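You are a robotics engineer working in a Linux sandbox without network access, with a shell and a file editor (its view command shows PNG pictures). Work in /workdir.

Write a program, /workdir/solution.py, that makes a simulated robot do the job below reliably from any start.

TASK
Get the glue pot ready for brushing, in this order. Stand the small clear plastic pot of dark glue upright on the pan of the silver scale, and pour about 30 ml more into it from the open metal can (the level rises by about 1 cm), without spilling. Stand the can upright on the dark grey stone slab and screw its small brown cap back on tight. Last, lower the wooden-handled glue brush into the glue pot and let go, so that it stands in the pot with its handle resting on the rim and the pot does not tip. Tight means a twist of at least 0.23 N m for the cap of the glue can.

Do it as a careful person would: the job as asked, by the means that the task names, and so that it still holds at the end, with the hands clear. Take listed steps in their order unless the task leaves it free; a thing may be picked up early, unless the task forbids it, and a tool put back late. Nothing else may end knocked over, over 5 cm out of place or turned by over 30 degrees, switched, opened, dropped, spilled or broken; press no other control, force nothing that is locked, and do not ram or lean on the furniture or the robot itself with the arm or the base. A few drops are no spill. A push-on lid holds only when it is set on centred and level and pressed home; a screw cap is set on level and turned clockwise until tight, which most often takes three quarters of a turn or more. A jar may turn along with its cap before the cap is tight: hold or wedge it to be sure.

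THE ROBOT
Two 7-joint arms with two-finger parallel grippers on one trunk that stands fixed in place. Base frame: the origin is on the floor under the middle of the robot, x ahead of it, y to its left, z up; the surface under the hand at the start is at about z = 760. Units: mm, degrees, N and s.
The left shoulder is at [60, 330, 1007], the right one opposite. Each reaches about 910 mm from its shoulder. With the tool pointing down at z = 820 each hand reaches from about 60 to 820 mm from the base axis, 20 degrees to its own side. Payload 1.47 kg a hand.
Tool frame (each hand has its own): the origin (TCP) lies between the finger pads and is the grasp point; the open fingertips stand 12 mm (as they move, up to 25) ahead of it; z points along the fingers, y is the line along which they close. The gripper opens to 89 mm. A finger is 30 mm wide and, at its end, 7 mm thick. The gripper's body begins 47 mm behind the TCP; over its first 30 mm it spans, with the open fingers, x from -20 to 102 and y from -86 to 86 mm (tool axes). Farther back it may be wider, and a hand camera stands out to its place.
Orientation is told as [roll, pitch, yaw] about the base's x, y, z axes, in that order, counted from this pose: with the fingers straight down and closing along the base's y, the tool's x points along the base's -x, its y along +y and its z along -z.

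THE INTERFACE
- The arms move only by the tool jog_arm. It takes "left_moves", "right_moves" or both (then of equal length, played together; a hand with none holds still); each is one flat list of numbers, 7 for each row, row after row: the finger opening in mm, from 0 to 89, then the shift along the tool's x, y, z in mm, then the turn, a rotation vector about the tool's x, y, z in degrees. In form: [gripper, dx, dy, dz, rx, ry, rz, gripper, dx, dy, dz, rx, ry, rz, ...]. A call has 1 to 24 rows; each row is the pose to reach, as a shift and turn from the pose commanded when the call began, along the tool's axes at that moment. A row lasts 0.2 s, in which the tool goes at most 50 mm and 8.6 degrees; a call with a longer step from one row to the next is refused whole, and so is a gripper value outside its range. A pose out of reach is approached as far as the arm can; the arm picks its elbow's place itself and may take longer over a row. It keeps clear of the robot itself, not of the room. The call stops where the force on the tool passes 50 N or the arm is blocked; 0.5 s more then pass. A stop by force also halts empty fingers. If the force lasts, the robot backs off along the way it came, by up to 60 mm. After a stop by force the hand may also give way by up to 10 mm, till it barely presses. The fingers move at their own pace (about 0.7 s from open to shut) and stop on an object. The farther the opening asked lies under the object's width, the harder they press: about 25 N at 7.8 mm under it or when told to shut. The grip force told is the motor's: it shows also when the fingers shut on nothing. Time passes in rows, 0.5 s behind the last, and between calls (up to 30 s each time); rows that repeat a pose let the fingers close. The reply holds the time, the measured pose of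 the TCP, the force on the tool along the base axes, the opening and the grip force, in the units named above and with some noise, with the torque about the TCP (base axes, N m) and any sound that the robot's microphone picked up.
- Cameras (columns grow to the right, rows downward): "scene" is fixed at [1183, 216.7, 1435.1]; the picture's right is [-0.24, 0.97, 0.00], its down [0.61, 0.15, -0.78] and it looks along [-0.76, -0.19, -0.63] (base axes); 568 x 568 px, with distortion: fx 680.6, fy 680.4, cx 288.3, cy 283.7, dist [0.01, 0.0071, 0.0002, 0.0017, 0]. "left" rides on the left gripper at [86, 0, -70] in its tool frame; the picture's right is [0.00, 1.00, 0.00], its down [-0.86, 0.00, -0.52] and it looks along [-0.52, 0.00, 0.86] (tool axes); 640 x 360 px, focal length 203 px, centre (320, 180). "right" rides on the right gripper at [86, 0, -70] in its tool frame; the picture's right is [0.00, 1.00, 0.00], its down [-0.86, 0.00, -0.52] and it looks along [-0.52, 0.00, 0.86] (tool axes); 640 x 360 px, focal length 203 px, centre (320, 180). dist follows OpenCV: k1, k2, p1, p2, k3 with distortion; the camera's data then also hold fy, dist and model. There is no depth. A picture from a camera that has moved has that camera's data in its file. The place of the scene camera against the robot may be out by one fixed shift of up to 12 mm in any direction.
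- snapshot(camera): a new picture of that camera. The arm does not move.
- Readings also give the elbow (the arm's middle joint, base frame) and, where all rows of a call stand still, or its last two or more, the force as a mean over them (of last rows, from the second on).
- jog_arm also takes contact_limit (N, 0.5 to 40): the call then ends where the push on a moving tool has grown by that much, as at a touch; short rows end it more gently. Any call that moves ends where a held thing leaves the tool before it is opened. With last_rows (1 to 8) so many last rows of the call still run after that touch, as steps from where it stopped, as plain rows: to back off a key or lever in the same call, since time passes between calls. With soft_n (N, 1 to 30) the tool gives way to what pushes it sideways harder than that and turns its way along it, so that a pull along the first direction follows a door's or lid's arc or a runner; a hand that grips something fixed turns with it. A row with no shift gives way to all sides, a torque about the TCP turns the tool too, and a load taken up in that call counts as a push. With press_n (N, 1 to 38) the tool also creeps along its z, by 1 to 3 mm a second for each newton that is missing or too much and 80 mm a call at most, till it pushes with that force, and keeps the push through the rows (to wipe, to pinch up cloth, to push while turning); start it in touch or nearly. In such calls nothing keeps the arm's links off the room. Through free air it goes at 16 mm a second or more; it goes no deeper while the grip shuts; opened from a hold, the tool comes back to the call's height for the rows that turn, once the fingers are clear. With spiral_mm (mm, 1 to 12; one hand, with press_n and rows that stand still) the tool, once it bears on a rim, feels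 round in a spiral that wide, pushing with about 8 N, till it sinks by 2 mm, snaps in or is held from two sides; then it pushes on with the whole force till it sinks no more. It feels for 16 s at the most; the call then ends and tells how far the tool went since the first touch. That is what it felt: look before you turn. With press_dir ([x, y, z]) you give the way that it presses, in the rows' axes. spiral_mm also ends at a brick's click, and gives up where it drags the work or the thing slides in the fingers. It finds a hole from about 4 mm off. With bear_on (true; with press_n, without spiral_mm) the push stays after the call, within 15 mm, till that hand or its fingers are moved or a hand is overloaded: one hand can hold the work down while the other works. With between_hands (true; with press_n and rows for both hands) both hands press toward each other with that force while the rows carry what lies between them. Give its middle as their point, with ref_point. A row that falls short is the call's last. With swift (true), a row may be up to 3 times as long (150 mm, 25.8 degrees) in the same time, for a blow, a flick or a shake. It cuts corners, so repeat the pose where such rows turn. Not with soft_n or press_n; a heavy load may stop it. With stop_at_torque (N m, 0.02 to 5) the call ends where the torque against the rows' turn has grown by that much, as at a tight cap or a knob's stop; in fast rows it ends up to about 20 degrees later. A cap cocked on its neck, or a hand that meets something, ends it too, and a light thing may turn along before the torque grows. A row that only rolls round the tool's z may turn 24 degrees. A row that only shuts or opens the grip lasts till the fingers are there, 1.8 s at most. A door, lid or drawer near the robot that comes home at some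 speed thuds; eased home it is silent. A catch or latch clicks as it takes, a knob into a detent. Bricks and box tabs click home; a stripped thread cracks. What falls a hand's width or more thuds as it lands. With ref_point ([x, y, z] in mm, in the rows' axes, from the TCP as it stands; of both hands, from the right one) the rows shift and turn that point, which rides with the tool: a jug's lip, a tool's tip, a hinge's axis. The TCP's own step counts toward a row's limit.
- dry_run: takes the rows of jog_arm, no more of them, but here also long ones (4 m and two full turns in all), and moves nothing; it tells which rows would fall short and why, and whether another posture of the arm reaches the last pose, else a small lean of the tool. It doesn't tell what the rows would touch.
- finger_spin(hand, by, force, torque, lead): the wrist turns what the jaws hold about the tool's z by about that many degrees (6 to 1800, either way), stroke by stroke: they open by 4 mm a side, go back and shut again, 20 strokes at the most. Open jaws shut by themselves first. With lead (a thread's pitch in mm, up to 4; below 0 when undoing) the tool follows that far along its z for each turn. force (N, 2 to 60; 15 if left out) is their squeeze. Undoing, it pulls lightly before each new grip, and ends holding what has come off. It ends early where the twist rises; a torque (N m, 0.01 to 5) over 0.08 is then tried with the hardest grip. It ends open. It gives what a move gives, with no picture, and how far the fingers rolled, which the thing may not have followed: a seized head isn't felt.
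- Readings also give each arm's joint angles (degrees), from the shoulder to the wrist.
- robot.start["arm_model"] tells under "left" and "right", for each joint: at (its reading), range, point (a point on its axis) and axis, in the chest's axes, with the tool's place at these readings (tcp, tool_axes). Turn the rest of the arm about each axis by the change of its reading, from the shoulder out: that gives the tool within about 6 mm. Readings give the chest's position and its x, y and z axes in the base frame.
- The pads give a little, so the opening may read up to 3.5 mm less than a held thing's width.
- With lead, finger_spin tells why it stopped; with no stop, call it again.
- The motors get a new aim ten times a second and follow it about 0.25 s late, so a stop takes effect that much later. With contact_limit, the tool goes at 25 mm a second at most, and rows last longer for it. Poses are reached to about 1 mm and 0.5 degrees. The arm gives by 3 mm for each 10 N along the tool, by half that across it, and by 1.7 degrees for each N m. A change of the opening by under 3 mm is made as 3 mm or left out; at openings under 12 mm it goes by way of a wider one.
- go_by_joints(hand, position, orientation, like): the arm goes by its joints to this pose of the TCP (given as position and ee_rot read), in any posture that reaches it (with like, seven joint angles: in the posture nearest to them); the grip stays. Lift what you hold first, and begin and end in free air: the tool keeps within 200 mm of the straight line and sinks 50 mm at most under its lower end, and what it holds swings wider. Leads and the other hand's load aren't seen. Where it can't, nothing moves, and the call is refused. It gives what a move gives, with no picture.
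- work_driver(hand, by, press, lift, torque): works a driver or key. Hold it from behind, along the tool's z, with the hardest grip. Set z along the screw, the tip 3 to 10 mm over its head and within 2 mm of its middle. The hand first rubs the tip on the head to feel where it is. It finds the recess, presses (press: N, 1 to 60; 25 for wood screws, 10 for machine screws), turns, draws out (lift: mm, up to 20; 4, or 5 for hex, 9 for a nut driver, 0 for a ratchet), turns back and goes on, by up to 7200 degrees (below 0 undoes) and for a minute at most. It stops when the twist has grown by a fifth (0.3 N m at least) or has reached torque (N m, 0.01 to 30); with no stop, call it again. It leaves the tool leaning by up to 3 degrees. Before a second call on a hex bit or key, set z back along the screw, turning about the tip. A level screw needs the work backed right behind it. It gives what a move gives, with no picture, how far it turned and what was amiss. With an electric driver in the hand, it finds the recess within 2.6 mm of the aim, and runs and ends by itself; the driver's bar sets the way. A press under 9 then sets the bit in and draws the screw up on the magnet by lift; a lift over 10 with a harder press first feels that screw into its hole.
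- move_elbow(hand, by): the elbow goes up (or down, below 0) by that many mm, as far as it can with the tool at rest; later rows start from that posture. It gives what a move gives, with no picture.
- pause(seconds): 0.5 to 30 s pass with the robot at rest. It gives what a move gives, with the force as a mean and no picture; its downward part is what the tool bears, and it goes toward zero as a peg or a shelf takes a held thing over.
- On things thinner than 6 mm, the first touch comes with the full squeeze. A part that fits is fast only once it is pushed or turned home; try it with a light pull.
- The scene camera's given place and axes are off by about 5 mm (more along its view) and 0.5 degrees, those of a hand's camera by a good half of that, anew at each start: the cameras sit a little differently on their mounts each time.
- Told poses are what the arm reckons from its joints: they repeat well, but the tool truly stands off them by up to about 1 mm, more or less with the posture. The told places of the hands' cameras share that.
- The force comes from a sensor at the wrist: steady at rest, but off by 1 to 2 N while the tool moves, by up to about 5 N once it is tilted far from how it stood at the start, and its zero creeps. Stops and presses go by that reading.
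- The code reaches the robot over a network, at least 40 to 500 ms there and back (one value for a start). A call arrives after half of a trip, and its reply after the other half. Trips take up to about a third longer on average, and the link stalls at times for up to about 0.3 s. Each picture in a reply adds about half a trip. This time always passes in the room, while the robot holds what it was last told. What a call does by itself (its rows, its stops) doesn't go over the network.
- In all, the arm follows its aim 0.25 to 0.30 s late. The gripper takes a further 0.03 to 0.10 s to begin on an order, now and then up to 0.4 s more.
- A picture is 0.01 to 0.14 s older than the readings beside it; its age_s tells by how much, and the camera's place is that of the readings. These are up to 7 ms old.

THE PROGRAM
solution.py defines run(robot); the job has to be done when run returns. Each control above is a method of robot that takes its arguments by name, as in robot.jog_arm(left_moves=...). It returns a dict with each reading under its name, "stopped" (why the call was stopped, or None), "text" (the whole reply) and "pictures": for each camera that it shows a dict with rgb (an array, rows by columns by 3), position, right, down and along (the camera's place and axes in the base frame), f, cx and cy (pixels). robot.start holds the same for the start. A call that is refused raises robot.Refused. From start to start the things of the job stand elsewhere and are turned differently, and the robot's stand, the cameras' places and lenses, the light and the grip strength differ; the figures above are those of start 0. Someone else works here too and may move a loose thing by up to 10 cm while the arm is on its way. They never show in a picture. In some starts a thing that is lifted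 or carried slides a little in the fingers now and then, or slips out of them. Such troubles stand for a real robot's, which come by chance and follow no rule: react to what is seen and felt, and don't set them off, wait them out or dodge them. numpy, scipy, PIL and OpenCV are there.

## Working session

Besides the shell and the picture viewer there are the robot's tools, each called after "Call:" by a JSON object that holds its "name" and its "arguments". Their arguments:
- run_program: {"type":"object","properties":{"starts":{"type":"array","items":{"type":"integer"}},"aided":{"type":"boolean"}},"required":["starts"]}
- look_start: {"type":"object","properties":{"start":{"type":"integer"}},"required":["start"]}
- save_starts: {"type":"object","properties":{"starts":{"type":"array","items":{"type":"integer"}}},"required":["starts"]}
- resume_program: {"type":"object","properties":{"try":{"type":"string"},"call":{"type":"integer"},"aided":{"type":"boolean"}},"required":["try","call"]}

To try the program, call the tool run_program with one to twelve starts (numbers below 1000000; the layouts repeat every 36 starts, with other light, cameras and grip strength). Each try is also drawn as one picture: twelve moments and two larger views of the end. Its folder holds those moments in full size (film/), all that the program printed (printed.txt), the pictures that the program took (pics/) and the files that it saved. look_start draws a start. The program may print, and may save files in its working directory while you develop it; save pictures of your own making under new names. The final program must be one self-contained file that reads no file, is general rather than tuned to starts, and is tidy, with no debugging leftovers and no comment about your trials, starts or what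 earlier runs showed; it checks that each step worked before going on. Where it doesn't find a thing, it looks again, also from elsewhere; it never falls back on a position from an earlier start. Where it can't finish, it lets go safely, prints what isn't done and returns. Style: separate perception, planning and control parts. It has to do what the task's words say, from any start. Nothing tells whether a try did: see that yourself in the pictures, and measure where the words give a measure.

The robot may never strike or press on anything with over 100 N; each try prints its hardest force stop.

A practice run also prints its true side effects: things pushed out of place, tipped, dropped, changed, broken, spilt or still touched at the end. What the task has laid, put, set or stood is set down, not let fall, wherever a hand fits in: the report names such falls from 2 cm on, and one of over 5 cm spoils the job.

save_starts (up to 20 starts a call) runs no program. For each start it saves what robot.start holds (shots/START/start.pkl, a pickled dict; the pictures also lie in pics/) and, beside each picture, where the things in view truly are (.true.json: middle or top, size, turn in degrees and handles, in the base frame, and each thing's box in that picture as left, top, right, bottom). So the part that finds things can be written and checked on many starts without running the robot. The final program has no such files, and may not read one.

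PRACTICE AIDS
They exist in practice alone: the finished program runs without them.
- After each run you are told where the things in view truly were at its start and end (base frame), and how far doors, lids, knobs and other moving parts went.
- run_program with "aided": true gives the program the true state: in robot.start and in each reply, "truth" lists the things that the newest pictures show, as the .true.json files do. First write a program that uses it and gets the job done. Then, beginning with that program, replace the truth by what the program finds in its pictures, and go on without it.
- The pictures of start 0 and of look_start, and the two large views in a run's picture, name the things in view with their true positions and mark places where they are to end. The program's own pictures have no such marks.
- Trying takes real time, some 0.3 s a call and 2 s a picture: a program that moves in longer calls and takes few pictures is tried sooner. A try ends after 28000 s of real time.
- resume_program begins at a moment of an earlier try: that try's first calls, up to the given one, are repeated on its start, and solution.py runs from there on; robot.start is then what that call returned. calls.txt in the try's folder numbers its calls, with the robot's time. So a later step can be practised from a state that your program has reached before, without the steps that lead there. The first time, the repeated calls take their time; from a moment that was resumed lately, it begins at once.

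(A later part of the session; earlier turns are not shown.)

```bash
cd /workdir; grep -n -E "STEP|Setback|While|real" runs/015_start0/printed.txt | cut -c1-220; sed -n 1,140p runs/015_start0/printed.txt | cut -c1-230
```

```text
11:STEP stand_pot real 18
38:STEP top_up real 80
61:   v51 DISPLAY 106 real 159
65:Setback: the left hand didn't get there: it fell short.
70:While clearing the left hand: the left hand didn't get there: stopped in row 10 (right hand): the force on the tool passed its limit at 52 N (the readings are from after the stop) (hand on the other arm); the commande
72:While clearing the left hand: the left hand didn't get there: it fell short.
76:While clearing the left hand: the left hand didn't get there: stopped in row 2 (left hand): the force on the tool passed its limit at 60 N (the readings are from after the stop) (hand on the other arm); the commanded 
78:While clearing the right hand: the right hand didn't get there: it fell short.
80:While clearing the right hand: the right hand didn't get there: it fell short.
94:STEP top_up real 253
125:   v101 DISPLAY 106 real 365
128:Setback: the right hand didn't get there: it fell short.
134:While clearing the left hand: the left hand didn't get there: stopped in row 9 (right hand): the force on the tool passed its limit at 59 N (the readings are from after the stop) (hand on the other arm); the commande
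136:While clearing the left hand: the left hand didn't get there: stopped in row 8 (right hand): the arm was blocked; the commanded pose is now the measured one.
142:While clearing the right hand: the right hand didn't get there: it fell short.
157:STEP stand_can real 452
168:Setback: the fingers have missed the can.
181:STEP stand_can real 529
217:STEP cap_can real 629
224:Setback: the robot refused a move: it found no way there; nothing moved.
231:STEP cap_can real 641
268:Setback: the left hand didn't get there: it fell short.
275:While clearing the right hand: the right hand didn't get there: it fell short.
277:While clearing the right hand: the right hand didn't get there: it fell short.
287:STEP cap_can real 823
342:STEP stand_brush real 1023
361:Setback: the brush doesn't show in the fingers.
379:STEP stand_brush real 1121
397:Setback: the brush has left the fingers.
411:STEP stand_brush real 1178
431:Setback: the brush doesn't show in the fingers.
449:STEP stand_brush real 1262
490:STEP None real 1335
492:real 1335
   route enter room 49 q[  79  -26  -49  101  -24   89 -150]
    5 t4 go_ l [ 480.3  250.  1159.6] q[  77  -25  -48  101  -22   89 -151] F[-0.1 -0.2  0.3] Tz 0.01,-0.01 gap 88.8/0.0   
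   route enter room 48 q[ 105  -78  -35  110  -54  129 -150]
    6 t7 go_ r [ 390.3 -370.  1140.1] q[ 102  -77  -36  110  -52  127 -151] F[-0.6 -0.1  0. ] Tz 0.01,0.0 gap 88.8/0.1   
   v8 n4 L760 wNone scale at [619.1 268.5 778. ] err [ 1.1 -1.5  0. ] true tilt None yaw -90.0 az -0 score 0.99
   v8 n4 L760 wNone slab at [711.7  19.7 790. ] err [ 0.7 -1.3  1. ] true tilt None yaw 45.0 az 45 score 0.96
   v8 n4 L760 wNone glue pot at [437.7 176.  791. ] err [ 0.7 -1.   0. ] true tilt 0 yaw -174.0 az 0 score 0.83
   v8 n4 L778 w120 glue pot at [656.5 160.8 809. ] err [219.5 -16.2  18. ] true tilt 0 yaw -174.0 az 0 score 0.23
   v8 n4 L760 wNone can at [470.8 -72.7 843. ] err [-0.2 -0.7  0. ] true tilt 0 yaw -92.0 az 0 score 0.90
   v8 n4 L790 w120 can at [742.6   8.3 873. ] err [271.6  80.3  30. ] true tilt 0 yaw -92.0 az 0 score 0.35
STEP stand_pot real 18
   route leave room 49 q[ 108  -44  -61  115  -37   90 -126]
    9 t12 go_ l [ 437.6  175.6 1049.7] q[ 106  -42  -61  116  -36   88 -127] F[-0.1 -0.2  0.1] Tz 0.0,0.0 gap 88.8/0.1   
   10 t13 jog l [437.1 176.8 947.9] q[ 106  -44  -70  129  -42   75 -124] F[0.2 0.3 0. ] Tz 0.0,-0.01 gap 88.8/0.2   
   v11 n1 L760 w48 glue pot at [437.3 176.6 791. ] err [ 0.3 -0.4  0. ] true tilt 0 yaw -174.0 az 0 score 0.69
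   12 t15 jog l [436.3 176.3 867.8] q[ 112  -43  -83  135  -49   63 -122] F[0.  0.  0.1] Tz -0.01,0.0 gap 88.8/0.1   
   v13 n1 L760 w48 glue pot at [436.3 176.2 791. ] err [-0.7 -0.8  0. ] true tilt 0 yaw -174.0 az 0 score 0.71
   14 t17 jog l [435.  176.1 848.8] q[ 113  -43  -86  136  -51   60 -121] F[0.1 0.1 0. ] Tz -0.01,0.0 gap 88.8/0.0   
   15 t20 jog l [435.2 176.3 798.7] q[ 120  -43  -97  137  -58   54 -118] F[0.1 0.2 0.2] Tz 0.01,0.0 gap 88.8/0.1 {'contact_limit': 5}  
   16 t22 jog l [435.1 176.5 798.8] q[ 120  -43  -97  137  -58   54 -118] F[0.  0.1 0.1] Tz 0.0,0.0 gap 67.7/24.5   
   17 t23 jog l [435.2 176.2 832.5] q[ 115  -42  -90  137  -53   58 -120] F[ 0.2  0.2 -1.2] Tz -0.01,0.0 gap 67.7/24.5   
   v18 HELD glue pot at [440.2 176.2 819.9] err [ 3.2 -0.8 -5.1] true tilt 0 yaw -174.0 moved [-5.1 -0.   5.6] pivot [0. 0. 0.] score 0.74
   v20 n2 L760 w120 scale at [621.4 267.1 778. ] err [ 3.4 -2.9  0. ] true tilt None yaw -90.0 az 0 score 0.61
   21 t28 jog l [608.6 258.7 831.9] q[ 131  -53 -108  103  -56   68 -138] F[ 0.1  0.  -1.1] Tz 0.01,0.0 gap 67.7/24.7   
   22 t29 jog l [603.2 258.3 835.1] q[ 130  -53 -108  104  -55   68 -138] F[ 0.   0.1 -1.3] Tz 0.0,0.0 gap 67.7/25.2   
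   23 t31 jog l [603.7 258.6 816.9] q[ 131  -54 -109  105  -57   66 -137] F[0.  0.3 0.3] Tz 0.02,0.0 gap 67.7/25.1 {'contact_limit': 3} stopped in row 6 (left hand): the force on the tool changed by as much as was asked; the comma
   24 t32 jog l [603.7 258.7 816.9] q[ 131  -54 -109  105  -57   66 -138] F[-0.1  0.2  0.1] Tz 0.01,0.0 gap 88.8/0.0   
   25 t34 jog l [603.5 258.8 887.3] q[ 128  -50 -102  102  -51   73 -140] F[0.2 0.3 0.3] Tz -0.01,0.0 gap 88.8/0.0   
   26 t36 jog l [ 604.2  258.7 1050.3] q[ 131  -41  -95   83  -41   92 -147] F[0.1 0.  0. ] Tz 0.0,0.0 gap 88.8/0.2   
   route enter room 49 q[ 100  -41  -55   99  -39   98 -138]
   28 t39 go_ l [ 479.9  250.3 1160.1] q[  98  -39  -55   99  -37   97 -139] F[0.1 0.2 0.2] Tz 0.0,0.0 gap 88.8/0.0   
   v30 n3 L760 wNone scale at [618.9 269.2 778. ] err [ 0.9 -0.8  0. ] true tilt None yaw -90.0 az 0 score 1.00
   v30 n3 L760 wNone slab at [712.1  19.3 790. ] err [ 1.1 -1.7  1. ] true tilt None yaw 45.0 az 45 score 0.97
   v30 n3 L760 wNone glue pot at [615.1 258.7 791. ] err [  9.1  -0.3 -18. ] true tilt 0 yaw -173.0 az 0 score 0.85
   v30 n3 L778 w120 glue pot at [605.7 257.9 809. ] err [-0.3 -1.1  0. ] true tilt 0 yaw -173.0 az 0 score 0.76
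   v30 n3 L760 wNone can at [470.8 -72.2 843. ] err [-0.2 -0.2  0. ] true tilt 0 yaw -92.0 az 0 score 0.77
   v30 n3 L790 w120 can at [672.6 -36.3 873. ] err [201.6  35.7  30. ] true tilt 0 yaw -92.0 az 0 score 0.24
STEP top_up real 80
   route leave room 14 q[ 79  -9  -6 137 -92  64 125]
   31 t49 go_ l [ 376.   -63.9 1049.8] q[ 79  -9  -6 137 -92  64 125] F[ 1.2 -0.7  0.2] Tz 0.08,0.0 gap 88.8/0.1   
   32 t51 jog l [375.8 -63.7 910. ] q[  77   10   -4  138 -100   65  148] F[ 1.2 -0.9  0.1] Tz 0.09,-0.01 gap 88.8/0.1   
   v33 n1 L760 w48 can at [470.2 -72.6 843. ] err [-0.8 -0.6  0. ] true tilt 0 yaw -92.0 az 0 score 0.86
   34 t53 jog l [414.9 -67.8 861.8] q[  74   20   -6  133 -107   63  154] F[ 1.  -0.9  0. ] Tz 0.1,0.0 gap 88.8/0.1   
   v35 n1 L760 w48 can at [469.6 -73.1 843. ] err [-1.4 -1.1  0. ] true tilt 0 yaw -92.0 az 0 score 0.98
   36 t54 jog l [414.  -68.7 840.1] q[  74   24   -5  132 -108   64  157] F[ 1.  -0.6 -0.1] Tz 0.04,0.0 gap 88.8/0.1   
   37 t57 jog l [464.3 -72.5 839.9] q[  69   27   -8  127 -112   59  156] F[ 1.  -0.7  0. ] Tz 0.05,0.0 gap 88.8/0.0 {'contact_limit': 5}  
   38 t59 pau l [464.1 -72.6 840.2] q[  69   27   -8  127 -112   59  156] F[ 1.1 -0.6  0. ] Tz 0.05,0.0 gap 88.8/0.1   
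   39 t61 jog l [464.2 -72.6 840.2] q[  69   27   -8  127 -112   59  156] F[ 0.6 -0.6  0.2] Tz 0.02,0.0 gap 85.5/25.2   
   40 t62 jog l [463.6 -71.7 869.7] q[  69   22   -8  128 -111   58  153] F[ 1.4 -0.6 -4.1] Tz 0.05,0.0 gap 85.5/24.9   
   v41 HELD can at [476.  -71.8 870.6] err [ 5.   0.2 -1.4] true tilt 0 yaw -92.0 moved [-7.4 -1.   2.4] pivot [ 0.  -1.6  0. ] score 0.95
   42 t65 pau l [463.6 -72.  869.9] q[  69   22   -8  128 -111   58  153] F[ 1.1 -0.7 -4.2] Tz 0.07,0.0 gap 85.5/24.6   
   43 t67 jog l [457.  -72.2 982. ] q[  68    6   -7  130 -103   54  135] F[ 0.9 -0.7 -4.2] Tz 0.07,0.0 gap 85.1/24.1   
   v44 HELD can at [467.8 -72.2 977.8] err [ 5.8 -0.2 -2.2] true tilt 3 yaw -89.0 moved [-5.8 -1.   7.1] pivot [ 0.  -0.7  0. ] score 0.92
   WEIGHT (np.float64(4.260000000000001), np.float64(30.386802673968774)) brink 86.43535350675174
   v46 n2 L778 w120 glue pot at [606.3 256.5 809. ] err [ 0.3 -2.5  0. ] true tilt 0 yaw -173.0 az 0 score 0.44
   47 t73 jog l [541.6 344.  985.7] q[  46  -17  -32  151 -117   54  136] F[-0.1 -0.2 -4.5] Tz 0.01,-0.01 gap 85.1/23.6   
   v48 HELD can at [548.6 349.3 982. ] err [ 3.6  2.3 -2. ] true tilt 2 yaw -53.0 moved [-3.8 -1.   6.5] pivot [ 0.  -0.2  0. ] score 0.99
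   route look room 47 q[  73   18  -26   86   -4   67 -130]
   49 t77 go_ r [ 470.   113.  1049.5] q[  70   18  -22   86   -6   68 -129] F[0.1 0.1 0.3] Tz 0.05,0.0 gap 88.8/0.1   
   50 t78 jog r [509.3 113.9 884.5] q[  65   30  -20   96   -2   45 -131] F[0.3 0.3 0. ] Tz 0.02,-0.01 gap 88.8/0.0   
   v51 DISPLAY 106 real 159
   52 t81 jog l [543.2 344.7 908.8] q[  46   -1  -32  151 -124   55  154] F[ 0.2 -0.2 -4.6] Tz 0.02,-0.01 gap 85.1/23.6   
   53 t84 jog l [552.  329.7 901.9] q[  49    8  -29  145 -110   61  124] F[-0.3  0.4 -4.7] Tz -0.09,-0.01 gap 85.1/24.3   
   54 t86 jog l [555.2 323.4 890.8] q[  50   13  -27  142 -107   63  116] F[-0.3  0.1 -4.9] Tz -0.04,-0.02 gap 85.1/23.4   
Setback: the left hand didn't get there: it fell short.
   55 t87 jog l [553.3 329.8 904. ] q[  49    8  -28  145 -111   61  123] F[ 0.   0.1 -5. ] Tz -0.02,-0.01 gap 85.1/23.7   
   56 t89 jog l [545.1 344.3 910.2] q[  44    0  -30  151 -124   56  154] F[ 0.1 -0.1 -4.4] Tz 0.01,-0.01 gap 85.1/24.2   
   57 t91 jog l [545.3 344.1 987.1] q[  46  -16  -32  151 -119   55  137] F[ 0.1  0.  -4.5] Tz 0.0,-0.01 gap 85.1/23.8   
   58 t94 jog l [527.1 224.2 984.5] q[  52  -13  -21  150 -109   57  137] F[ 1.2  0.2 -4.3] Tz 0.04,-0.06 gap 85.1/23.0  stopped in row 10 (right hand): the force on the tool passed its limit at 52 N (the readings are from after t
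While clearing the left hand: the left hand didn't get there: stopped in row 10 (right hand): the force on the tool passed its limit at 52 N (the readings are from after the stop) (hand on the other arm); the commanded pose is now
   59 t96 jog l [522.1 173.3 957.2] q[  55   -6  -18  147 -109   56  143] F[16.9 41.   1.4] Tz -0.05,0.97 gap 85.1/23.3   
While clearing the left hand: the left hand didn't get there: it fell short.
   60 t97 jog l [521.6 172.4 956.3] q[  55   -6  -18  147 -109   56  143] F[17.  41.3  1.5] Tz -0.04,0.94 gap 85.1/23.5 {'contact_limit': 4}  
   61 t98 jog l [521.8 172.3 955.9] q[  54   -6  -18  148 -110   56  144] F[17.2 40.6  1.2] Tz -0.02,0.95 gap 85.1/0.0   
   62 t99 jog l [514.8 176.5 958.8] q[  54   -8  -16  148 -107   57  143] F[1.2 1.2 0. ] Tz -0.05,-0.11 gap 88.8/0.8  stopped in row 2 (left hand): the force on the tool passed its limit at 60 N (the readings are from after the  
While clearing the left hand: the left hand didn't get there: stopped in row 2 (left hand): the force on the tool passed its limit at 60 N (the readings are from after the stop) (hand on the other arm); the commanded pose is now t
   63 t101 jog r [466.8  27.5 906.8] q[  64   10  -20  119   -8   40 -129] F[  3.9  -4.7 -20.2] Tz -0.51,-0.25 gap 83.6/0.2   
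While clearing the right hand: the right hand didn't get there: it fell short.
   64 t102 jog r [448.8  30.6 991.4] q[  64    0  -19  117   -9   48 -128] F[0.2 0.4 0.5] Tz 0.04,-0.01 gap 88.8/0.1   
While clearing the right hand: the right hand didn't get there: it fell short.
   65 t104 jog r [ 430.5   24.5 1059.1] q[  64   -5  -17  112  -10   59 -127] F[0.2 0.2 0.3] Tz 0.02,-0.01 gap 88.8/0.0   
   66 t105 jog r [ 430.5   24.4 1058.3] q[  64   -5  -17  112  -10   59 -127] F[0.4 0.  0.2] Tz 0.01,0.01 gap 88.8/0.1   
   route enter room 45 q[-92 -55  52  97  50 108 150]
   69 t110 go_ l [ 479.9  250.1 1160. ] q[-90 -53  53  98  48 107 151] F[-0.1  0.   0.4] Tz -0.01,-0.01 gap 84.7/0.1   
   route enter room 48 q[ 105  -78  -35  110  -54  129 -150]
   70 t113 go_ r [ 390.5 -370.2 1139.6] q[ 102  -77  -36  110  -52  127 -152] F[0.1 0.  0.2] Tz 0.0,0.0 gap 88.8/0.0   
   v72 n4 L760 wNone scale at [619.2 269.7 778. ] err [ 1.2 -0.3  0. ] true tilt None yaw -90.0 az -0 score 0.92
   v72 n4 L760 wNone slab at [712.4  19.5 790. ] err [ 1.4 -1.5  1. ] true tilt None yaw 45.0 az 45 score 0.99
   v72 n4 L760 wNone glue pot at [617. 263. 791.] err [ 11.   4. -18.] true tilt 0 yaw -173.0 az 0 score 0.71
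   v72 n4 L778 w120 glue pot at [606.4 258.1 809. ] err [ 0.4 -0.9  0. ] true tilt 0 yaw -173.0 az 0 score 0.76
   v72 n4 L760 wNone can at [517.2 137.7 843. ] err [ 1.2 -1.3  0. ] true tilt 0 yaw -63.0 az 0 score 0.59
   v72 n4 L778 w120 can at [711.  165.6 861. ] err [195.   26.6  18. ] true tilt 0 yaw -63.0 az 0 score 0.33
   v72 n4 L790 w120 can at [681.4  39.9 873. ] err [165.4 -99.1  30. ] true tilt 0 yaw -63.0 az 0 score 0.25
STEP top_up real 253
   route leave room 14 q[  8 -36  42 153 -75  42 120]
   73 t119 go_ l [ 424.4  115.  1049.7] q[  8 -36  42 153 -75  42 120] F[0.6 0.  0. ] Tz 0.01,-0.01 gap 84.7/0.1   
   74 t121 jog l [425.3 114.9 910.4] q[ -8  -7  67 154 -97  63 152] F[ 0.8 -0.6  0.1] Tz 0.11,-0.01 gap 88.8/0.0   
   v75 n1 L760 w48 can at [516.7 138.2 843. ] err [ 0.7 -0.8  0. ] true tilt 0 yaw -63.0 az 0 score 0.93
   76 t122 jog l [463.7 125.3 862. ] q[  -9   18   60  151 -114   81  155] F[ 0.5 -0.7  0.1] Tz 0.1,0.0 gap 88.8/0.1   
   v77 n1 L760 w48 can at [515.3 137.4 843. ] err [-0.7 -1.6  0. ] true tilt 0 yaw -63.0 az 0 score 0.94
   78 t124 jog l [463.  124.3 840.7] q[  -5   25   57  150 -116   86  157] F[ 0.4 -0.5  0.1] Tz 0.07,-0.01 gap 88.8/0.0   
   79 t127 jog l [511.  136.2 840. ] q[  -8   26   52  146 -124   82  154] F[ 0.4 -0.5 -0.1] Tz 0.06,-0.01 gap 88.8/0.0 {'contact_limit': 5}  
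   80 t128 pau l [510.8 136.1 840. ] q[  -8   26   52  146 -124   82  154] F[ 0.5 -0.5 -0.1] Tz 0.07,-0.01 gap 88.8/0.1   
   81 t130 jog l [510.7 136.2 840.1] q[  -8   26   52  146 -124   82  154] F[ 0.3 -0.9  0. ] Tz 0.08,0.0 gap 84.0/25.5   
   82 t132 jog l [510.3 136.3 870.2] q[ -13   19   57  147 -120   76  152] F[ 0.6 -0.2 -4.3] Tz 0.03,0.0 gap 84.0/24.7   
   v83 HELD can at [521.  139.9 871.3] err [ 5.   0.9 -1.7] true tilt 0 yaw -63.0 moved [-6.3 -1.   2.1] pivot [ 0.  -1.2  0. ] score 0.95
   84 t134 pau l [510.4 136.1 870.2] q[ -13   19   57  146 -120   76  152] F[ 0.5 -0.3 -4.3] Tz 0.04,0.0 gap 84.0/24.9   
   85 t136 jog l [504.4 134.  982.6] q[ -16  -16   55  146 -100   43  140] F[ 0.4 -0.3 -4.6] Tz 0.04,0.0 gap 84.0/25.2   
   v86 HELD can at [514.8 137.6 983.4] err [ 3.8  1.6 -1.6] true tilt 1 yaw -63.0 moved [-5.9 -1.   2.1] pivot [ 0.  -1.1  0. ] score 0.98
   WEIGHT (np.float64(4.25), np.float64(29.92011015847293)) brink 86.46812639743605
   v88 n2 L778 w120 glue pot at [607.8 258.2 809. ] err [ 1.8 -0.8  0. ] true tilt 0 yaw -173.0 az 0 score 0.27
   89 t140 jog l [544.7 344.6 981.2] q[ -29  -16   39  149 -117   37  147] F[ 0.1 -0.1 -4.3] Tz 0.02,0.0 gap 84.0/24.7   
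   v90 HELD can at [553.2 350.7 982.2] err [ 3.2  2.7 -1.8] true tilt 1 yaw -47.0 moved [-5.4 -1.   1.9] pivot [ 0.  -0.8  0. ] score 0.96
   route look room 47 q[  48   24    1   72   -4   81 -126]
   91 t144 go_ r [ 473.6  112.1 1049.7] q[  46   25    3   72   -5   81 -125] F[0.4 0.  0. ] Tz 0.0,-0.01 gap 88.8/0.0   
   92 t146 jog r [518.7 114.1 876.7] q[  43   35    3   84   -6   58 -126] F[-0.1 -0.4  0.1] Tz 0.0,0.01 gap 88.8/0.2   
   93 t148 jog l [544.5 344.1 904.8] q[ -28    0   42  151 -125   54  156] F[ 0.1  0.  -4.6] Tz 0.0,0.01 gap 84.0/25.3   
   94 t151 jog l [552.3 331.1 899. ] q[ -22    9   44  146 -114   69  120] F[-0.5  0.  -4.8] Tz -0.04,0.0 gap 84.0/24.7   
   95 t153 jog l [557.3 322.2 882.6] q[ -19   19   44  142 -113   81  107] F[-0.8  0.  -4.4] Tz -0.1,0.01 gap 84.0/24.6   
   96 t155 jog l [552.3 331.  880. ] q[ -16   22   42  142 -113   86   94] F[-0.2 -0.1 -4.8] Tz -0.03,0.01 gap 84.0/24.6   
   v97 HELD can at [560.9 335.3 881.4] err [1.9 2.3 0.4] true tilt 60 yaw -36.0 moved [-4.6 -1.   1.8] pivot [ 0.  -0.6  0. ] score 0.88
   v98 n1 L778 w48 glue pot at [606.2 256.6 809. ] err [ 0.2 -2.4  0. ] true tilt 0 yaw -173.0 az 0 score 0.61
   99 t158 jog l [550.8 335.  884.8] q[ -14   23   40  142 -113   90   85] F[-0.5  0.  -5.2] Tz -0.04,0.01 gap 83.6/24.8   
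   v100 HELD can at [560.2 339.7 886.1] err [3.2 3.7 0.1] true tilt 70 yaw -26.0 moved [-5.5 -1.   2. ] pivot [ 0.  -0.8  0. ] score 0.77
   v101 DISPLAY 106 real 365
  102 t160 jog l [552.  331.3 880.3] q[ -16   21   41  142 -113   86   94] F[-0.4  0.3 -4.7] Tz -0.08,0.01 gap 83.6/24.9   
  103 t161 jog r [517.1 114.5 889.8] q[  43   34    3   83   -6   60 -126] F[0.4 0.  0.1] Tz -0.06,-0.01 gap 88.8/0.1   
Setback: the right hand didn't get there: it fell short.
  104 t163 jog l [558.  322.  883.1] q[ -18   18   43  142 -113   80  107] F[-0.3  0.1 -4.6] Tz -0.04,-0.01 gap 83.6/24.4   
  105 t164 jog l [552.4 330.9 899.6] q[ -23    9   44  146 -114   69  120] F[-0.3  0.  -4.4] Tz -0.03,-0.01 gap 83.6/24.7   
  106 t167 jog l [545.  344.1 905.9] q[ -27    0   41  151 -125   54  155] F[ 0.  -0.3 -4.1] Tz 0.03,-0.01 gap 83.6/24.6   
  107 t168 jog l [545.  343.8 982. ] q[ -31  -17   40  149 -117   37  147] F[ 0.  -0.3 -4.5] Tz 0.03,-0.01 gap 83.6/25.0   
  108 t171 jog l [529.3 237.8 982.3] q[ -22  -18   48  148 -104   40  143] F[ 0.7  0.4 -5.9] Tz 0.05,-0.06 gap 83.6/24.3  stopped in row 9 (right hand): the force on the tool passed its limit at 59 N (the readings are from after t
While clearing the left hand: the left hand didn't get there: stopped in row 9 (right hand): the force on the tool passed its limit at 59 N (the readings are from after the stop) (hand on the other arm); the commanded pose is now 
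  109 t173 jog l [515.8 169.  888.7] q[ -22    8   60  149 -120   64  156] F[-0.2 -0.7 -5.4] Tz 0.12,-0.03 gap 83.6/25.2  stopped in row 8 (right hand): the arm was blocked; the commanded pose is now the measured one 
While clearing the left hand: the left hand didn't get there: stopped in row 8 (right hand): the arm was blocked; the commanded pose is now the measured one.
  110 t175 jog l [515.5 168.  884.4] q[ -21   10   59  149 -121   67  156] F[ 0.6 -0.2 -4.4] Tz 0.1,0.0 gap 83.6/24.6 {'contact_limit': 4} stopped in row 4 (left hand): the force on the tool changed by as much as was asked; the co
  111 t176 jog l [516.7 168.1 884.8] q[ -21   11   59  149 -121   68  156] F[2.4 1.2 0.6] Tz 0.05,0.1 gap 88.4/0.0   
  112 t178 jog l [449.8 150.9 903.1] q[ -16   -8   65  156 -105   58  158] F[ 0.3 -0.8  0.3] Tz 0.1,0.0 gap 88.8/0.1   
  113 t180 jog l [ 448.9  149.3 1049.9] q[ -1 -39  40 154 -80  32 123] F[ 0.5 -0.4 -0.2] Tz 0.05,0.0 gap 88.8/0.1   
```

View /workdir/runs/015_start0/film.png

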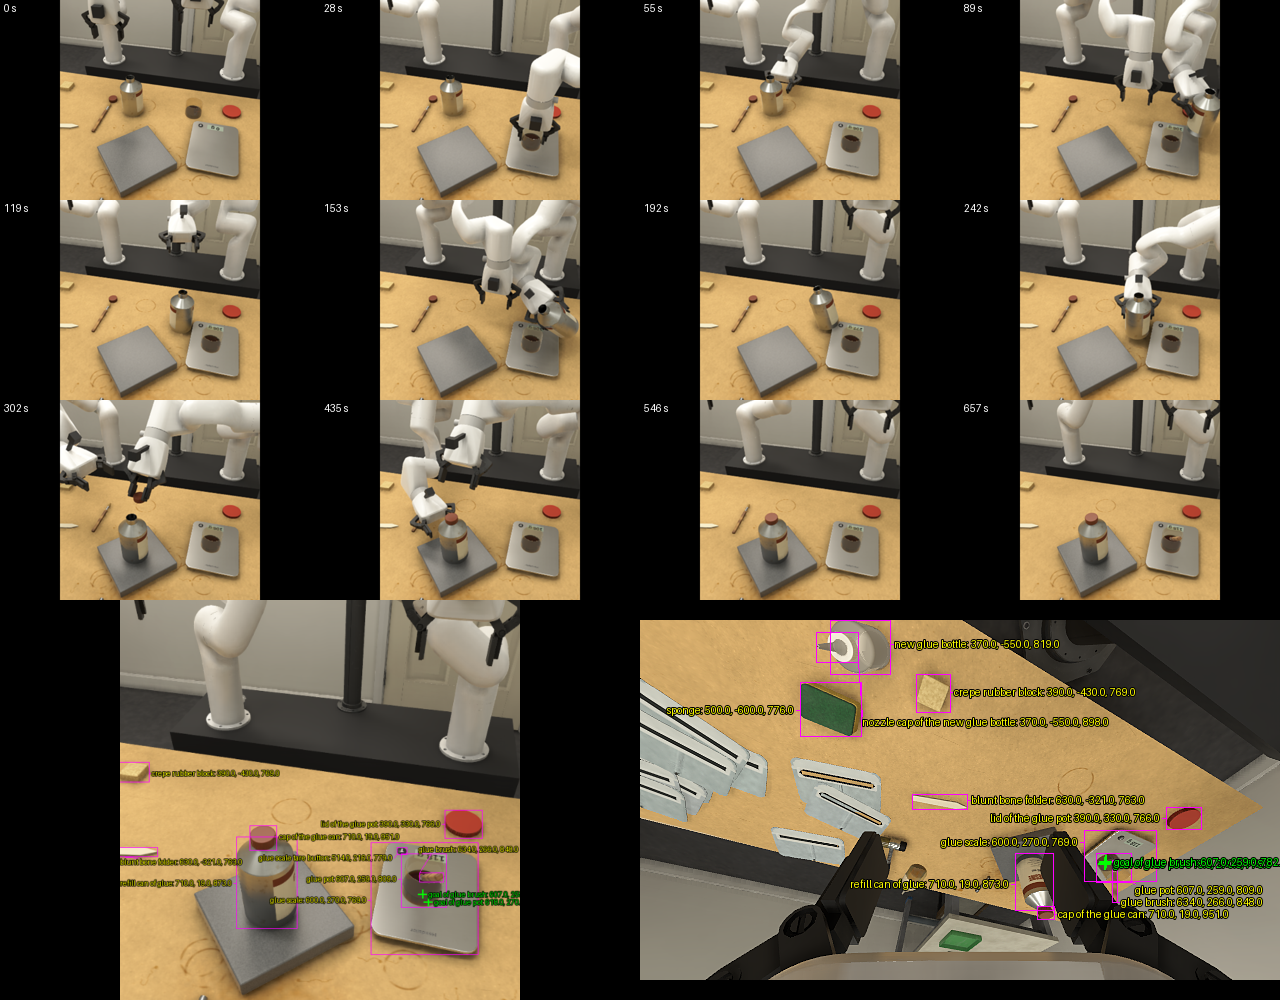

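```bash
cd /workdir; sed -n 140,345p runs/015_start0/printed.txt | grep -v "wNone\|w120" | cut -c1-200
```

```text
  113 t180 jog l [ 448.9  149.3 1049.9] q[ -1 -39  40 154 -80  32 123] F[ 0.5 -0.4 -0.2] Tz 0.05,0.0 gap 88.8/0.1   
  114 t181 jog r [486.6  20.4 879.7] q[  34   21    6  104   -2   55 -133] F[0.  0.  0.2] Tz 0.02,-0.02 gap 88.8/0.0   
While clearing the right hand: the right hand didn't get there: it fell short.
  115 t183 jog r [486.8  20.6 948.9] q[  33   17    7   98   -2   65 -133] F[ 0.3 -0.4  0. ] Tz 0.04,-0.01 gap 88.8/0.1   
  116 t184 jog r [ 487.6   20.7 1048.7] q[  33   16    8   84   -2   81 -133] F[ 0.1  0.  -0.2] Tz 0.04,-0.01 gap 88.8/0.0   
   route enter room 46 q[-92 -56  52  97  51 109 150]
  119 t189 go_ l [ 480.2  249.2 1160.2] q[-90 -54  52  98  49 107 151] F[ 0.  -0.3  0.2] Tz 0.01,-0.01 gap 88.8/0.1   
   route enter room 47 q[ 105  -78  -35  110  -54  129 -150]
  120 t192 go_ r [ 390.2 -369.9 1140.5] q[ 102  -76  -36  110  -52  126 -152] F[0.3 0.2 0.3] Tz 0.0,-0.01 gap 88.8/0.0   
STEP stand_can real 452
   route leave room 14 q[ -49   45  125  149 -102  108  122]
  123 t199 go_ l [ 413.1   93.8 1050. ] q[ -49   44  126  149 -102  108  122] F[ 0.6 -0.3  0. ] Tz 0.04,-0.01 gap 88.8/0.1   
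  124 t201 jog l [414.5  95.  910.2] q[ -26   32   92  152 -107  101  146] F[ 0.4 -0.5  0.2] Tz 0.07,-0.01 gap 88.8/0.1   
   v125 n1 L760 w48 can at [508.6 117.  843. ] err [  4.6 -25.   -8. ] true tilt 18 yaw -103.0 az 0 score 0.73
  126 t202 jog l [456.  104.1 862.7] q[ -17   36   73  149 -117   98  149] F[ 0.2 -0.6  0.5] Tz 0.07,0.0 gap 88.8/0.0   
   v127 n1 L760 w48 can at [510.  117.4 843. ] err [  6.  -24.6  -8. ] true tilt 18 yaw -103.0 az 0 score 0.62
  128 t204 jog l [458.4 104.  840.2] q[ -12   39   67  148 -120  100  151] F[ 0.5 -0.8  0.3] Tz 0.11,0.0 gap 88.8/0.0   
  129 t207 jog l [506.9 116.9 840.7] q[ -17   39   64  144 -127   95  147] F[0.  0.1 0.4] Tz 0.09,-0.01 gap 88.8/0.0 {'contact_limit': 5}  
  130 t209 pau l [506.6 116.4 840.4] q[ -17   39   64  144 -127   94  148] F[-0.2  0.2  0.1] Tz 0.09,0.0 gap 88.8/0.0   
  131 t210 jog l [507.1 116.5 840.7] q[ -16   39   64  144 -127   95  147] F[ 0.5 -0.6  0.1] Tz 0.08,0.0 gap 0.0/19.2   
Setback: the fingers have missed the can.
  132 t212 jog l [507.1 116.5 840.7] q[ -16   39   64  144 -127   95  147] F[ 0.4 -0.6  0.3] Tz 0.08,-0.01 gap 24.8/0.1   
  133 t213 jog l [441.3  99.9 859. ] q[ -14   37   73  150 -115  101  150] F[ 0.4 -0.4 -0.1] Tz 0.05,-0.01 gap 24.8/0.0   
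  134 t216 jog l [ 440.   100.2 1050.8] q[ -54   42  125  148 -104  102  121] F[ 0.5 -0.5  0. ] Tz 0.06,-0.01 gap 24.8/0.0   
  135 t217 jog l [ 440.   100.2 1050.5] q[ -54   41  125  148 -104  102  121] F[ 0.4 -0.4  0.1] Tz 0.05,-0.01 gap 88.8/0.0   
   route enter room 45 q[-92 -55  52  97  50 108 150]
  137 t222 go_ l [ 480.2  249.6 1160.1] q[-90 -54  53  98  48 107 151] F[0.2 0.  0.2] Tz -0.01,-0.01 gap 88.8/0.0   
STEP stand_can real 529
   route leave room 14 q[ -52   60  117  150 -122  107  110]
  140 t229 go_ l [ 482.6  114.2 1050.3] q[ -52   59  117  150 -121  106  110] F[ 0.5 -0.9 -0.1] Tz 0.14,-0.01 gap 88.8/0.0   
  141 t231 jog l [483.8 116.3 909.7] q[ -40   54   90  153 -133  106  129] F[ 0.3 -0.7  0.4] Tz 0.09,0.0 gap 88.8/0.1   
   v142 n1 L760 w48 can at [575.  132.3 843. ] err [-0.  -0.7  0. ] true tilt 0 yaw -101.0 az 0 score 0.93
  143 t233 jog l [521.6 122.8 861.9] q[ -35   55   76  148 -142  101  132] F[ 0.5 -0.8  0.1] Tz 0.1,0.0 gap 88.8/0.1   
   v144 n1 L760 w48 can at [574.2 132.6 843. ] err [-0.8 -0.4  0. ] true tilt 0 yaw -101.0 az 0 score 0.78
  145 t234 jog l [520.3 122.3 839.5] q[ -32   57   72  147 -144  103  134] F[ 0.5 -0.7  0.2] Tz 0.1,-0.01 gap 88.8/0.0   
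  146 t237 jog l [570.2 132.4 839.8] q[ -34   56   69  141 -148   95  131] F[ 0.6 -0.5 -0.1] Tz 0.07,0.0 gap 88.8/0.0 {'contact_limit': 5}  
  147 t239 pau l [569.8 132.1 839.8] q[ -34   56   69  141 -148   95  131] F[ 0.6 -0.7 -0.2] Tz 0.1,0.0 gap 88.8/0.1   
  148 t240 jog l [569.8 132.1 839.9] q[ -34   56   69  141 -148   95  131] F[ 0.4 -0.7  0.2] Tz 0.17,0.0 gap 85.5/25.2   
  149 t242 jog l [569.5 132.  869.6] q[ -38   54   75  142 -145   93  129] F[ 0.7 -0.7 -4. ] Tz 0.11,-0.01 gap 85.5/25.3   
   v150 HELD can at [577.8 134.6 871.3] err [ 2.8  0.6 -1.7] true tilt 0 yaw -101.0 moved [-3.7 -1.   1.3] pivot [ 0.  -0.6  0. ] score 0.94
  151 t244 pau l [569.6 132.1 869.6] q[ -38   54   75  142 -145   93  129] F[ 0.7 -0.6 -4.1] Tz 0.09,-0.01 gap 85.5/24.6   
  152 t246 jog l [566.2 130.6 981. ] q[ -52   50   97  142 -132   89  118] F[ 0.7 -0.5 -4.1] Tz 0.08,-0.01 gap 85.5/24.9   
   v153 HELD can at [574.4 133.2 982.8] err [ 2.4  1.2 -1.2] true tilt 0 yaw -101.0 moved [-3.5 -1.   1.2] pivot [ 0.  -0.6  0. ] score 0.98
   WEIGHT (np.float64(3.89), np.float64(28.08689358872389)) brink 88.1504507524281
   v154 HELD can at [574.3 133.2 982.9] err [ 2.3  1.2 -1.1] true tilt 0 yaw -101.0 moved [-3.4 -1.   1.2] pivot [ 0.  -0.6  0. ] score 0.98
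   route leave room 50 q[ -16   59   75  102 -136   84  108]
  157 t252 jog l [704.9  18.8 982.1] q[ -16   60   76  102 -137   85  108] F[ 0.3 -0.4 -4.1] Tz 0.06,-0.01 gap 85.5/25.2   
   v158 HELD can at [714.3  21.8 983.6] err [ 4.3  1.8 -1.4] true tilt 1 yaw -100.0 moved [-4.8 -1.   1.5] pivot [ 0.  -0.9  0. ] score 0.98
  159 t255 jog l [702.8  17.7 886.3] q[ -13   67   68  102 -145   86  115] F[ 0.4 -1.1 -4.1] Tz 0.14,-0.01 gap 85.5/24.7   
  160 t257 jog l [703.6  17.6 870.1] q[ -12   68   66  102 -146   86  116] F[ 0.8 -1.2 -3.2] Tz 0.11,-0.01 gap 85.5/24.6 {'contact_limit': 4} stopped in row 6 (left hand): the force on the tool change
  161 t260 jog l [703.6  17.5 868.8] q[ -12   68   66  102 -146   86  116] F[ 0.5 -0.5  0. ] Tz 0.08,-0.01 gap 88.8/0.1   
  162 t261 jog l [637.3   3.3 888.9] q[ -12   64   70  113 -141   94  119] F[ 0.7 -0.3 -0.1] Tz 0.04,-0.01 gap 88.8/0.0   
  163 t263 jog l [ 637.8    4.1 1049.4] q[ -20   54   87  110 -129   93  106] F[ 0.6 -0.8  0.4] Tz 0.1,-0.01 gap 88.8/0.1   
   route enter room 45 q[-92 -55  52  97  50 108 150]
  165 t268 go_ l [ 480.3  250.  1160. ] q[-90 -53  53  98  48 107 151] F[ 0.2 -0.2  0.1] Tz 0.0,0.0 gap 88.8/0.1   
STEP cap_can real 629
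   route leave room 43 q[-50 -66  80 106  65  51  -1]
Setback: the robot refused a move: it found no way there; nothing moved.
STEP cap_can real 641
   route leave room 43 q[ -7  61 104 106 -99  85  78]
  170 t282 go_ l [ 425.6 -178.7 1050.4] q[ -8  57 102 106 -96  81  78] F[ 1.  -1.   0.7] Tz 0.05,-0.01 gap 88.8/0.0   
  171 t284 jog l [ 426.  -178.3 1050.4] q[ -8  57 102 106 -96  81  78] F[ 0.9 -0.9  0.7] Tz 0.04,-0.01 gap 54.8/0.0   
  172 t285 jog l [ 426.5 -179.5  900.2] q[  -7   64   87  115 -111   73   91] F[ 0.7 -1.   0.6] Tz 0.04,0.0 gap 54.8/0.1   
   v173 n1 L760 w48 cap at [ 430.4 -180.9  767.5] err [ 0.4 -0.9  0.5] true tilt 0 yaw 90.0 az 0 score 1.00
  174 t287 jog l [ 426.1 -180.6  835.5] q[  -4   68   80  115 -118   70   96] F[ 0.9 -0.8  0.8] Tz 0.0,0.0 gap 54.8/0.1   
   v175 n1 L760 w48 cap at [ 430.4 -181.1  767.5] err [ 0.4 -1.1  0.5] true tilt 0 yaw 90.0 az 0 score 1.00
  176 t289 jog l [ 427.2 -180.1  815.5] q[  -3   69   77  115 -120   69   97] F[ 1.  -0.5  0.8] Tz -0.01,0.0 gap 54.8/0.1   
  177 t290 jog l [ 427.2 -179.9  789.9] q[  -2   71   75  114 -124   69   99] F[ 0.7 -0.8  0.5] Tz 0.03,0.0 gap 54.8/0.0 {'contact_limit': 5}  
  178 t292 jog l [ 427.2 -179.9  790.1] q[  -2   71   75  114 -124   69   99] F[ 0.6 -0.9  0.6] Tz 0.04,0.0 gap 36.6/24.7   
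  179 t293 jog l [ 426.4 -180.4  810.6] q[  -3   69   77  115 -121   69   98] F[ 1.  -0.9  0.4] Tz 0.03,0.0 gap 36.6/24.9   
  180 t296 jog l [ 427.  -178.7 1020. ] q[ -9  59  99 109 -99  79  81] F[ 0.6 -1.   0.1] Tz 0.04,0.0 gap 36.6/24.7   
  181 t298 jog l [ 656.1   30.2 1015. ] q[ -35   66   98  103 -102   71   64] F[ 0.5 -1.2  0.4] Tz 0.07,0.0 gap 36.6/25.1   
   v182 n1 L790 w48 can at [709.9  18.1 873. ] err [ 0.9 -0.9  0. ] true tilt 0 yaw -100.0 az 0 score 0.85
   route take room 21 q[ 124  -53  -96  111   57   21 -118]
  183 t302 go_ r [ 665.1  -90.1 1050.1] q[ 124  -53  -96  111   58   21 -118] F[0.5 0.7 1.4] Tz 0.02,0.02 gap 88.8/0.1   
  184 t304 jog r [665.9 -90.  954.4] q[ 128  -65 -101  112   57   17 -130] F[0.4 0.8 1.6] Tz 0.01,-0.01 gap 88.8/0.1   
   v185 n1 L790 w48 can at [711.2  18.7 873. ] err [ 2.2 -0.3  0. ] true tilt 0 yaw -100.0 az 0 score 0.90
  186 t305 jog r [686.9 -44.2 899.5] q[ 138  -74 -104  104   56   13 -135] F[0.5 0.8 1.4] Tz 0.04,0.0 gap 88.8/0.0   
   v187 n1 L790 w48 can at [711.4  19.  873. ] err [2.4 0.  0. ] true tilt 0 yaw -100.0 az 0 score 0.97
  188 t307 jog r [686.7 -43.6 844.6] q[ 140  -80 -107  101   55   14 -141] F[0.7 0.6 1.5] Tz 0.05,0.06 gap 88.8/0.0   
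  189 t310 jog r [709.8  11.9 844.5] q[ 150  -83 -107   91   54   12 -139] F[0.4 0.6 1.4] Tz 0.04,0.01 gap 88.8/0.0 {'contact_limit': 5}  
  190 t312 jog r [709.2  12.2 844.8] q[ 150  -83 -107   92   54   12 -139] F[0.3 0.6 1.4] Tz 0.05,0.08 gap 85.5/24.1   
   v191 n1 L984 w48 cap at [660.   29.4 991.8] err [ 1.  -0.6 -0.2] true tilt 0 yaw 103.0 az 0 score 0.76
   v192 n1 L790 w48 can at [711.1  18.8 873. ] err [ 1.1 -1.2  0. ] true tilt 0 yaw -101.0 az 0 score 0.83
  193 t315 jog l [708.3  19.3 995.3] q[ -27   70   93   92 -105   68   60] F[ 0.6 -0.8  0.5] Tz 0.04,0.08 gap 36.6/24.8   
  194 t316 jog l [708.2  19.6 985.7] q[ -27   70   92   92 -105   67   60] F[ 0.5 -0.3  1.3] Tz 0.01,0.1 gap 36.6/24.8 {'contact_limit': 4} stopped in row 4 (left hand): the force on the tool changed 
  195 t335 jog l [707.1  19.5 976.4] q[ -28   67   88   94 -104   63   62] F[ 0.  -0.6  7.4] Tz -0.02,0.03 gap 36.6/25.0 {'press_n': 8}  
  196 t338 jog l [709.3  21.7 975.7] q[-32  84  98  84 -76  57 -11] F[-0.6 -1.8  7.6] Tz -0.01,0.03 gap 36.6/24.9 {'stop_at_torque': 0.33}  
  197 t339 jog l [709.1  21.6 975.7] q[-32  83  98  84 -76  57 -11] F[ 1.  -1.4  0.6] Tz -0.04,0.05 gap 48.8/0.1   
  198 t342 jog l [708.1  20.7 970. ] q[ -28   65   86   93 -102   61   62] F[ 0.8 -0.5  0. ] Tz 0.02,0.03 gap 48.8/0.0   
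Setback: the left hand didn't get there: it fell short.
  199 t343 jog l [ 662.    31.6 1020.7] q[-35  60  94 102 -97  65  64] F[ 0.6 -0.7  0.6] Tz 0.05,-0.01 gap 48.8/0.0   
  200 t344 jog l [ 663.4   31.8 1049.6] q[-35  58  96  99 -93  66  61] F[ 0.7 -0.7  0.5] Tz 0.06,0.04 gap 48.8/0.1   
  201 t346 jog l [ 663.3   31.3 1050. ] q[-35  58  96  99 -93  66  61] F[ 0.6 -0.7  0.4] Tz 0.05,0.08 gap 88.8/0.0   
  202 t347 jog r [709.2  12.2 844.8] q[ 150  -83 -107   92   54   11 -139] F[0.5 0.7 1.5] Tz 0.03,0.02 gap 88.8/0.0   
  203 t348 jog r [682.1 -52.  854.8] q[ 137  -80 -106  104   53   13 -139] F[0.4 0.6 1.7] Tz 0.04,0.02 gap 88.8/0.0   
  204 t351 jog r [ 681.3  -51.3 1044.9] q[ 133  -55  -99  106   56   17 -118] F[ -1.7   0.4 -10.9] Tz 0.15,0.12 gap 88.8/0.1   
While clearing the right hand: the right hand didn't get there: it fell short.
  205 t352 jog r [ 655.4 -115.1 1060.1] q[ 118  -52  -94  114   55   23 -115] F[0.5 0.7 1.6] Tz 0.05,0.02 gap 88.8/0.1   
While clearing the right hand: the right hand didn't get there: it fell short.
   route enter room 46 q[-92 -56  52  97  51 109 150]
  208 t358 go_ l [ 480.4  250.2 1160.6] q[-90 -54  53  98  49 107 151] F[ 0.  -0.3  0. ] Tz 0.0,0.02 gap 88.8/0.0   
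   route enter room 47 q[ 106  -79  -35  110  -54  130 -149]
  209 t361 go_ r [ 389.8 -369.9 1140.4] q[ 103  -77  -36  110  -53  127 -151] F[0.  0.1 0.5] Tz 0.01,-0.02 gap 88.8/0.1   
   v211 n4 L790 w40 capped can at [711.3  19.3 873. ] err [1.3 0.3 0. ] true tilt 0 yaw -101.0 az 0 score 0.99
STEP cap_can real 823
   route take room 26 q[  43    7  -28  122  127   45 -138]
  212 t368 go_ r [ 635.3  -70.3 1049.5] q[  47    7  -32  122  127   45 -138] F[0.6 1.4 1.7] Tz -0.01,-0.08 gap 88.8/0.0   
  213 t370 jog r [635.8 -69.2 955.4] q[  38   18  -25  125  136   56 -148] F[0.8 1.4 1.4] Tz 0.0,-0.04 gap 88.8/0.1   
   v214 n1 L790 w48 capped can at [712.5  20.8 873. ] err [2.5 1.8 0. ] true tilt 0 yaw -101.0 az 0 score 1.00
  215 t371 jog r [669.6 -29.8 900.8] q[  38   32  -22  115  142   59 -149] F[1.  1.2 1.6] Tz 0.01,-0.02 gap 88.8/0.1   
   v216 n1 L790 w48 capped can at [712.4  20.3 873. ] err [2.4 1.3 0. ] true tilt 0 yaw -101.0 az 0 score 0.99
  217 t373 jog r [669.6 -30.3 846. ] q[  36   39  -21  114  146   64 -153] F[1.  1.2 1.9] Tz 0.0,-0.02 gap 88.8/0.0   
  218 t376 jog r [708.1  15.5 845.4] q[  38   46  -19  100  148   57 -150] F[0.7 1.4 1.9] Tz 0.0,-0.06 gap 88.8/0.0 {'contact_limit': 5}  
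  219 t378 jog r [708.   15.7 845.9] q[  38   46  -19  100  148   57 -150] F[0.5 1.4 1.6] Tz 0.0,-0.11 gap 84.4/25.1   
   route leave room 23 q[ -17   60   94   79 -100   82   67]
  220 t382 go_ l [ 706.4   19.  1085.2] q[-18  56  90  79 -95  79  67] F[ 0.7 -0.5  0.9] Tz 0.05,0.0 gap 88.8/0.0   
  221 t384 jog l [ 706.8   19.8 1084.5] q[-18  56  90  79 -95  79  67] F[ 0.4 -0.7  0.3] Tz 0.06,-0.06 gap 54.8/0.0   
  222 t385 jog l [ 706.9   19.8 1084.4] q[-18  56  90  79 -95  79  67] F[ 0.3 -0.6  0.4] Tz 0.04,-0.07 gap 54.8/0.0   
   v223 n1 L790 w48 capped can at [711.1  19.2 873. ] err [1.1 0.2 0. ] true tilt 0 yaw -102.0 az 0 score 1.00
  224 t387 jog l [ 706.2   19.1 1018.5] q[ -20   60   87   86 -100   74   73] F[-0.1 -0.5  0.7] Tz 0.04,0.0 gap 54.8/0.1   
   v225 n1 L790 w48 capped can at [709.7  18.2 873. ] err [-0.3 -0.8  0. ] true tilt 0 yaw -102.0 az 0 score 1.00
  226 t388 jog l [706.   18.2 998.8] q[ -21   61   86   88 -101   73   74] F[ 0.2 -0.6  0.4] Tz 0.04,-0.03 gap 54.8/0.1   
  227 t390 jog l [705.4  18.7 973.5] q[ -21   62   83   90 -102   71   77] F[ 0.3 -0.8  0.7] Tz 0.07,-0.06 gap 54.8/0.1 {'contact_limit': 5}  
  228 t392 jog l [705.3  18.8 973.8] q[ -21   62   84   90 -102   71   77] F[ 0.5 -0.8  0.5] Tz 0.07,-0.06 gap 36.6/24.4   
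   v229 n1 L943 w48 cap at [710.8  19.  950.8] err [ 0.8 -0.  -2.2] true tilt 0 yaw 52.0 az 0 score 0.69
  230 t395 jog l [707.2  22.7 973.2] q[-34  79  94  91 -86  52  11] F[ 0.1 -1.3  0.6] Tz 0.01,-0.05 gap 36.6/24.5 {'stop_at_torque': 0.33}  
  231 t396 jog l [707.9  23.6 972.6] q[-34  79  94  91 -86  52  11] F[ 1.  -1.3  0.6] Tz 0.0,-0.08 gap 48.5/0.2   
  232 t399 jog l [706.1  19.3 973.2] q[ -21   62   84   90 -102   71   76] F[ 0.3 -0.6  0.5] Tz 0.03,0.03 gap 48.5/0.1   
  233 t401 jog l [706.   18.8 973.5] q[ -21   62   84   90 -102   71   76] F[ 0.9 -1.1  0.6] Tz 0.01,-0.02 gap 36.6/25.3   
  234 t404 jog l [707.1  22.8 973. ] q[-34  78  93  91 -85  51  11] F[ 2.2 -2.6  2.8] Tz 0.0,-0.05 gap 36.6/24.5 {'stop_at_torque': 0.33}  
  235 t405 jog l [707.1  23.2 972.6] q[-34  78  93  91 -85  51  11] F[ 1.2 -1.2  0.3] Tz -0.04,0.05 gap 48.8/0.0   
  236 t407 jog l [706.2  19.8 972.5] q[ -21   61   83   90 -102   70   77] F[ 0.4 -0.4  0.6] Tz 0.03,-0.06 gap 48.5/0.1   
  237 t409 jog l [705.8  18.8 972.7] q[ -21   61   83   90 -102   70   77] F[ 0.2 -0.8  0.7] Tz 0.03,-0.07 gap 36.6/24.9   
  238 t412 jog l [707.2  23.  972.1] q[-34  77  92  91 -85  50  12] F[ 1.2 -3.4  0.4] Tz 0.02,-0.08 gap 36.6/25.3 {'stop_at_torque': 0.33}  
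  239 t413 jog l [707.4  23.3 972.1] q[-34  77  92  91 -84  50  11] F[ 0.9 -1.5  0.4] Tz 0.02,-0.05 gap 48.5/0.0   
  240 t416 jog l [706.1  19.6 971.9] q[ -21   60   82   90 -101   70   77] F[ 0.5 -0.5  0.4] Tz 0.04,-0.02 gap 48.5/0.1   
  241 t417 jog l [705.9  19.  973.1] q[ -21   60   82   90 -101   70   77] F[ 1.  -0.8  3.1] Tz 0.09,-0.04 gap 36.3/24.7   
  242 t420 jog l [707.   22.7 972.7] q[-34  77  93  91 -85  51  12] F[ 2.4 -3.2  3. ] Tz 0.13,-0.16 gap 36.3/24.5 {'stop_at_torque': 0.33}  
  243 t422 jog l [707.6  23.3 971.3] q[-34  77  93  91 -85  51  12] F[ 1.1 -1.1  0.3] Tz -0.04,0.03 gap 48.5/0.0   
  244 t424 jog l [705.9  19.4 971.7] q[ -21   60   81   90 -101   68   77] F[ 0.3 -0.4  0.3] Tz 0.02,-0.06 gap 48.5/0.0   
  245 t425 jog l [705.5  18.9 972.2] q[ -21   60   82   90 -101   68   77] F[ 0.  -0.9  0.7] Tz 0.05,-0.04 gap 36.3/24.7   
  246 t427 jog l [705.4  20.1 972.2] q[ -26   62   84   93 -101   62   68] F[ 0.2 -1.4  0.7] Tz -0.3,0.34 gap 36.3/24.5 {'stop_at_torque': 0.33} stopped in row 3 (left hand): the torque grew by the am
  247 t428 jog l [705.4  20.  972.2] q[ -26   62   84   93 -101   62   68] F[ 0.6 -0.7  0.6] Tz 0.04,-0.07 gap 54.8/0.1   
  248 t430 jog l [ 658.3   26.6 1023.8] q[-33  56  92 101 -95  66  70] F[ 0.4 -0.8  0.3] Tz 0.05,-0.06 gap 54.8/0.1   
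  249 t431 jog l [ 658.7   25.9 1049.6] q[-32  54  93  98 -92  68  67] F[ 0.6 -0.7  0.5] Tz 0.04,-0.06 gap 54.8/0.1   
  250 t432 jog l [ 659.    26.1 1049.6] q[-32  54  93  98 -92  68  67] F[ 0.7 -0.7  0.5] Tz 0.04,-0.07 gap 88.8/0.0   
  251 t434 jog r [708.   16.1 846. ] q[  38   46  -19  100  148   57 -150] F[0.9 1.5 1.5] Tz 0.04,-0.05 gap 88.8/0.1   
  252 t435 jog r [661.8 -36.9 856.1] q[  36   36  -21  116  145   63 -153] F[0.6 1.3 1.6] Tz 0.04,-0.06 gap 88.8/0.2   
  253 t437 jog r [ 661.7  -35.8 1050.3] q[  40   13  -22  114  130   42 -137] F[ 0.5  1.1 -0.2] Tz 0.04,0.02 gap 88.8/0.2   
   route enter room 46 q[-93 -56  52  97  51 109 149]
  256 t443 go_ l [ 480.2  250.1 1160.2] q[-91 -54  52  97  49 108 150] F[ 0.4 -0.2  0.2] Tz 0.0,-0.02 gap 88.8/0.0   
   route enter room 44 q[ -75   78  145  110  -54  129 -150]
  257 t448 go_ r [ 389.7 -370.6 1140.2] q[-103   58  138  114  -38  107 -170] F[-0.2  0.5  0.5] Tz 0.0,-0.01 gap 88.8/0.0   
   v259 n4 L790 w40 capped can at [710.2  19.2 873. ] err [0.2 0.2 0. ] true tilt 0 yaw -103.0 az 0 score 0.84
STEP stand_brush real 1023
   route enter room 49 q[-84 -48  36 118  33  98 130]
```

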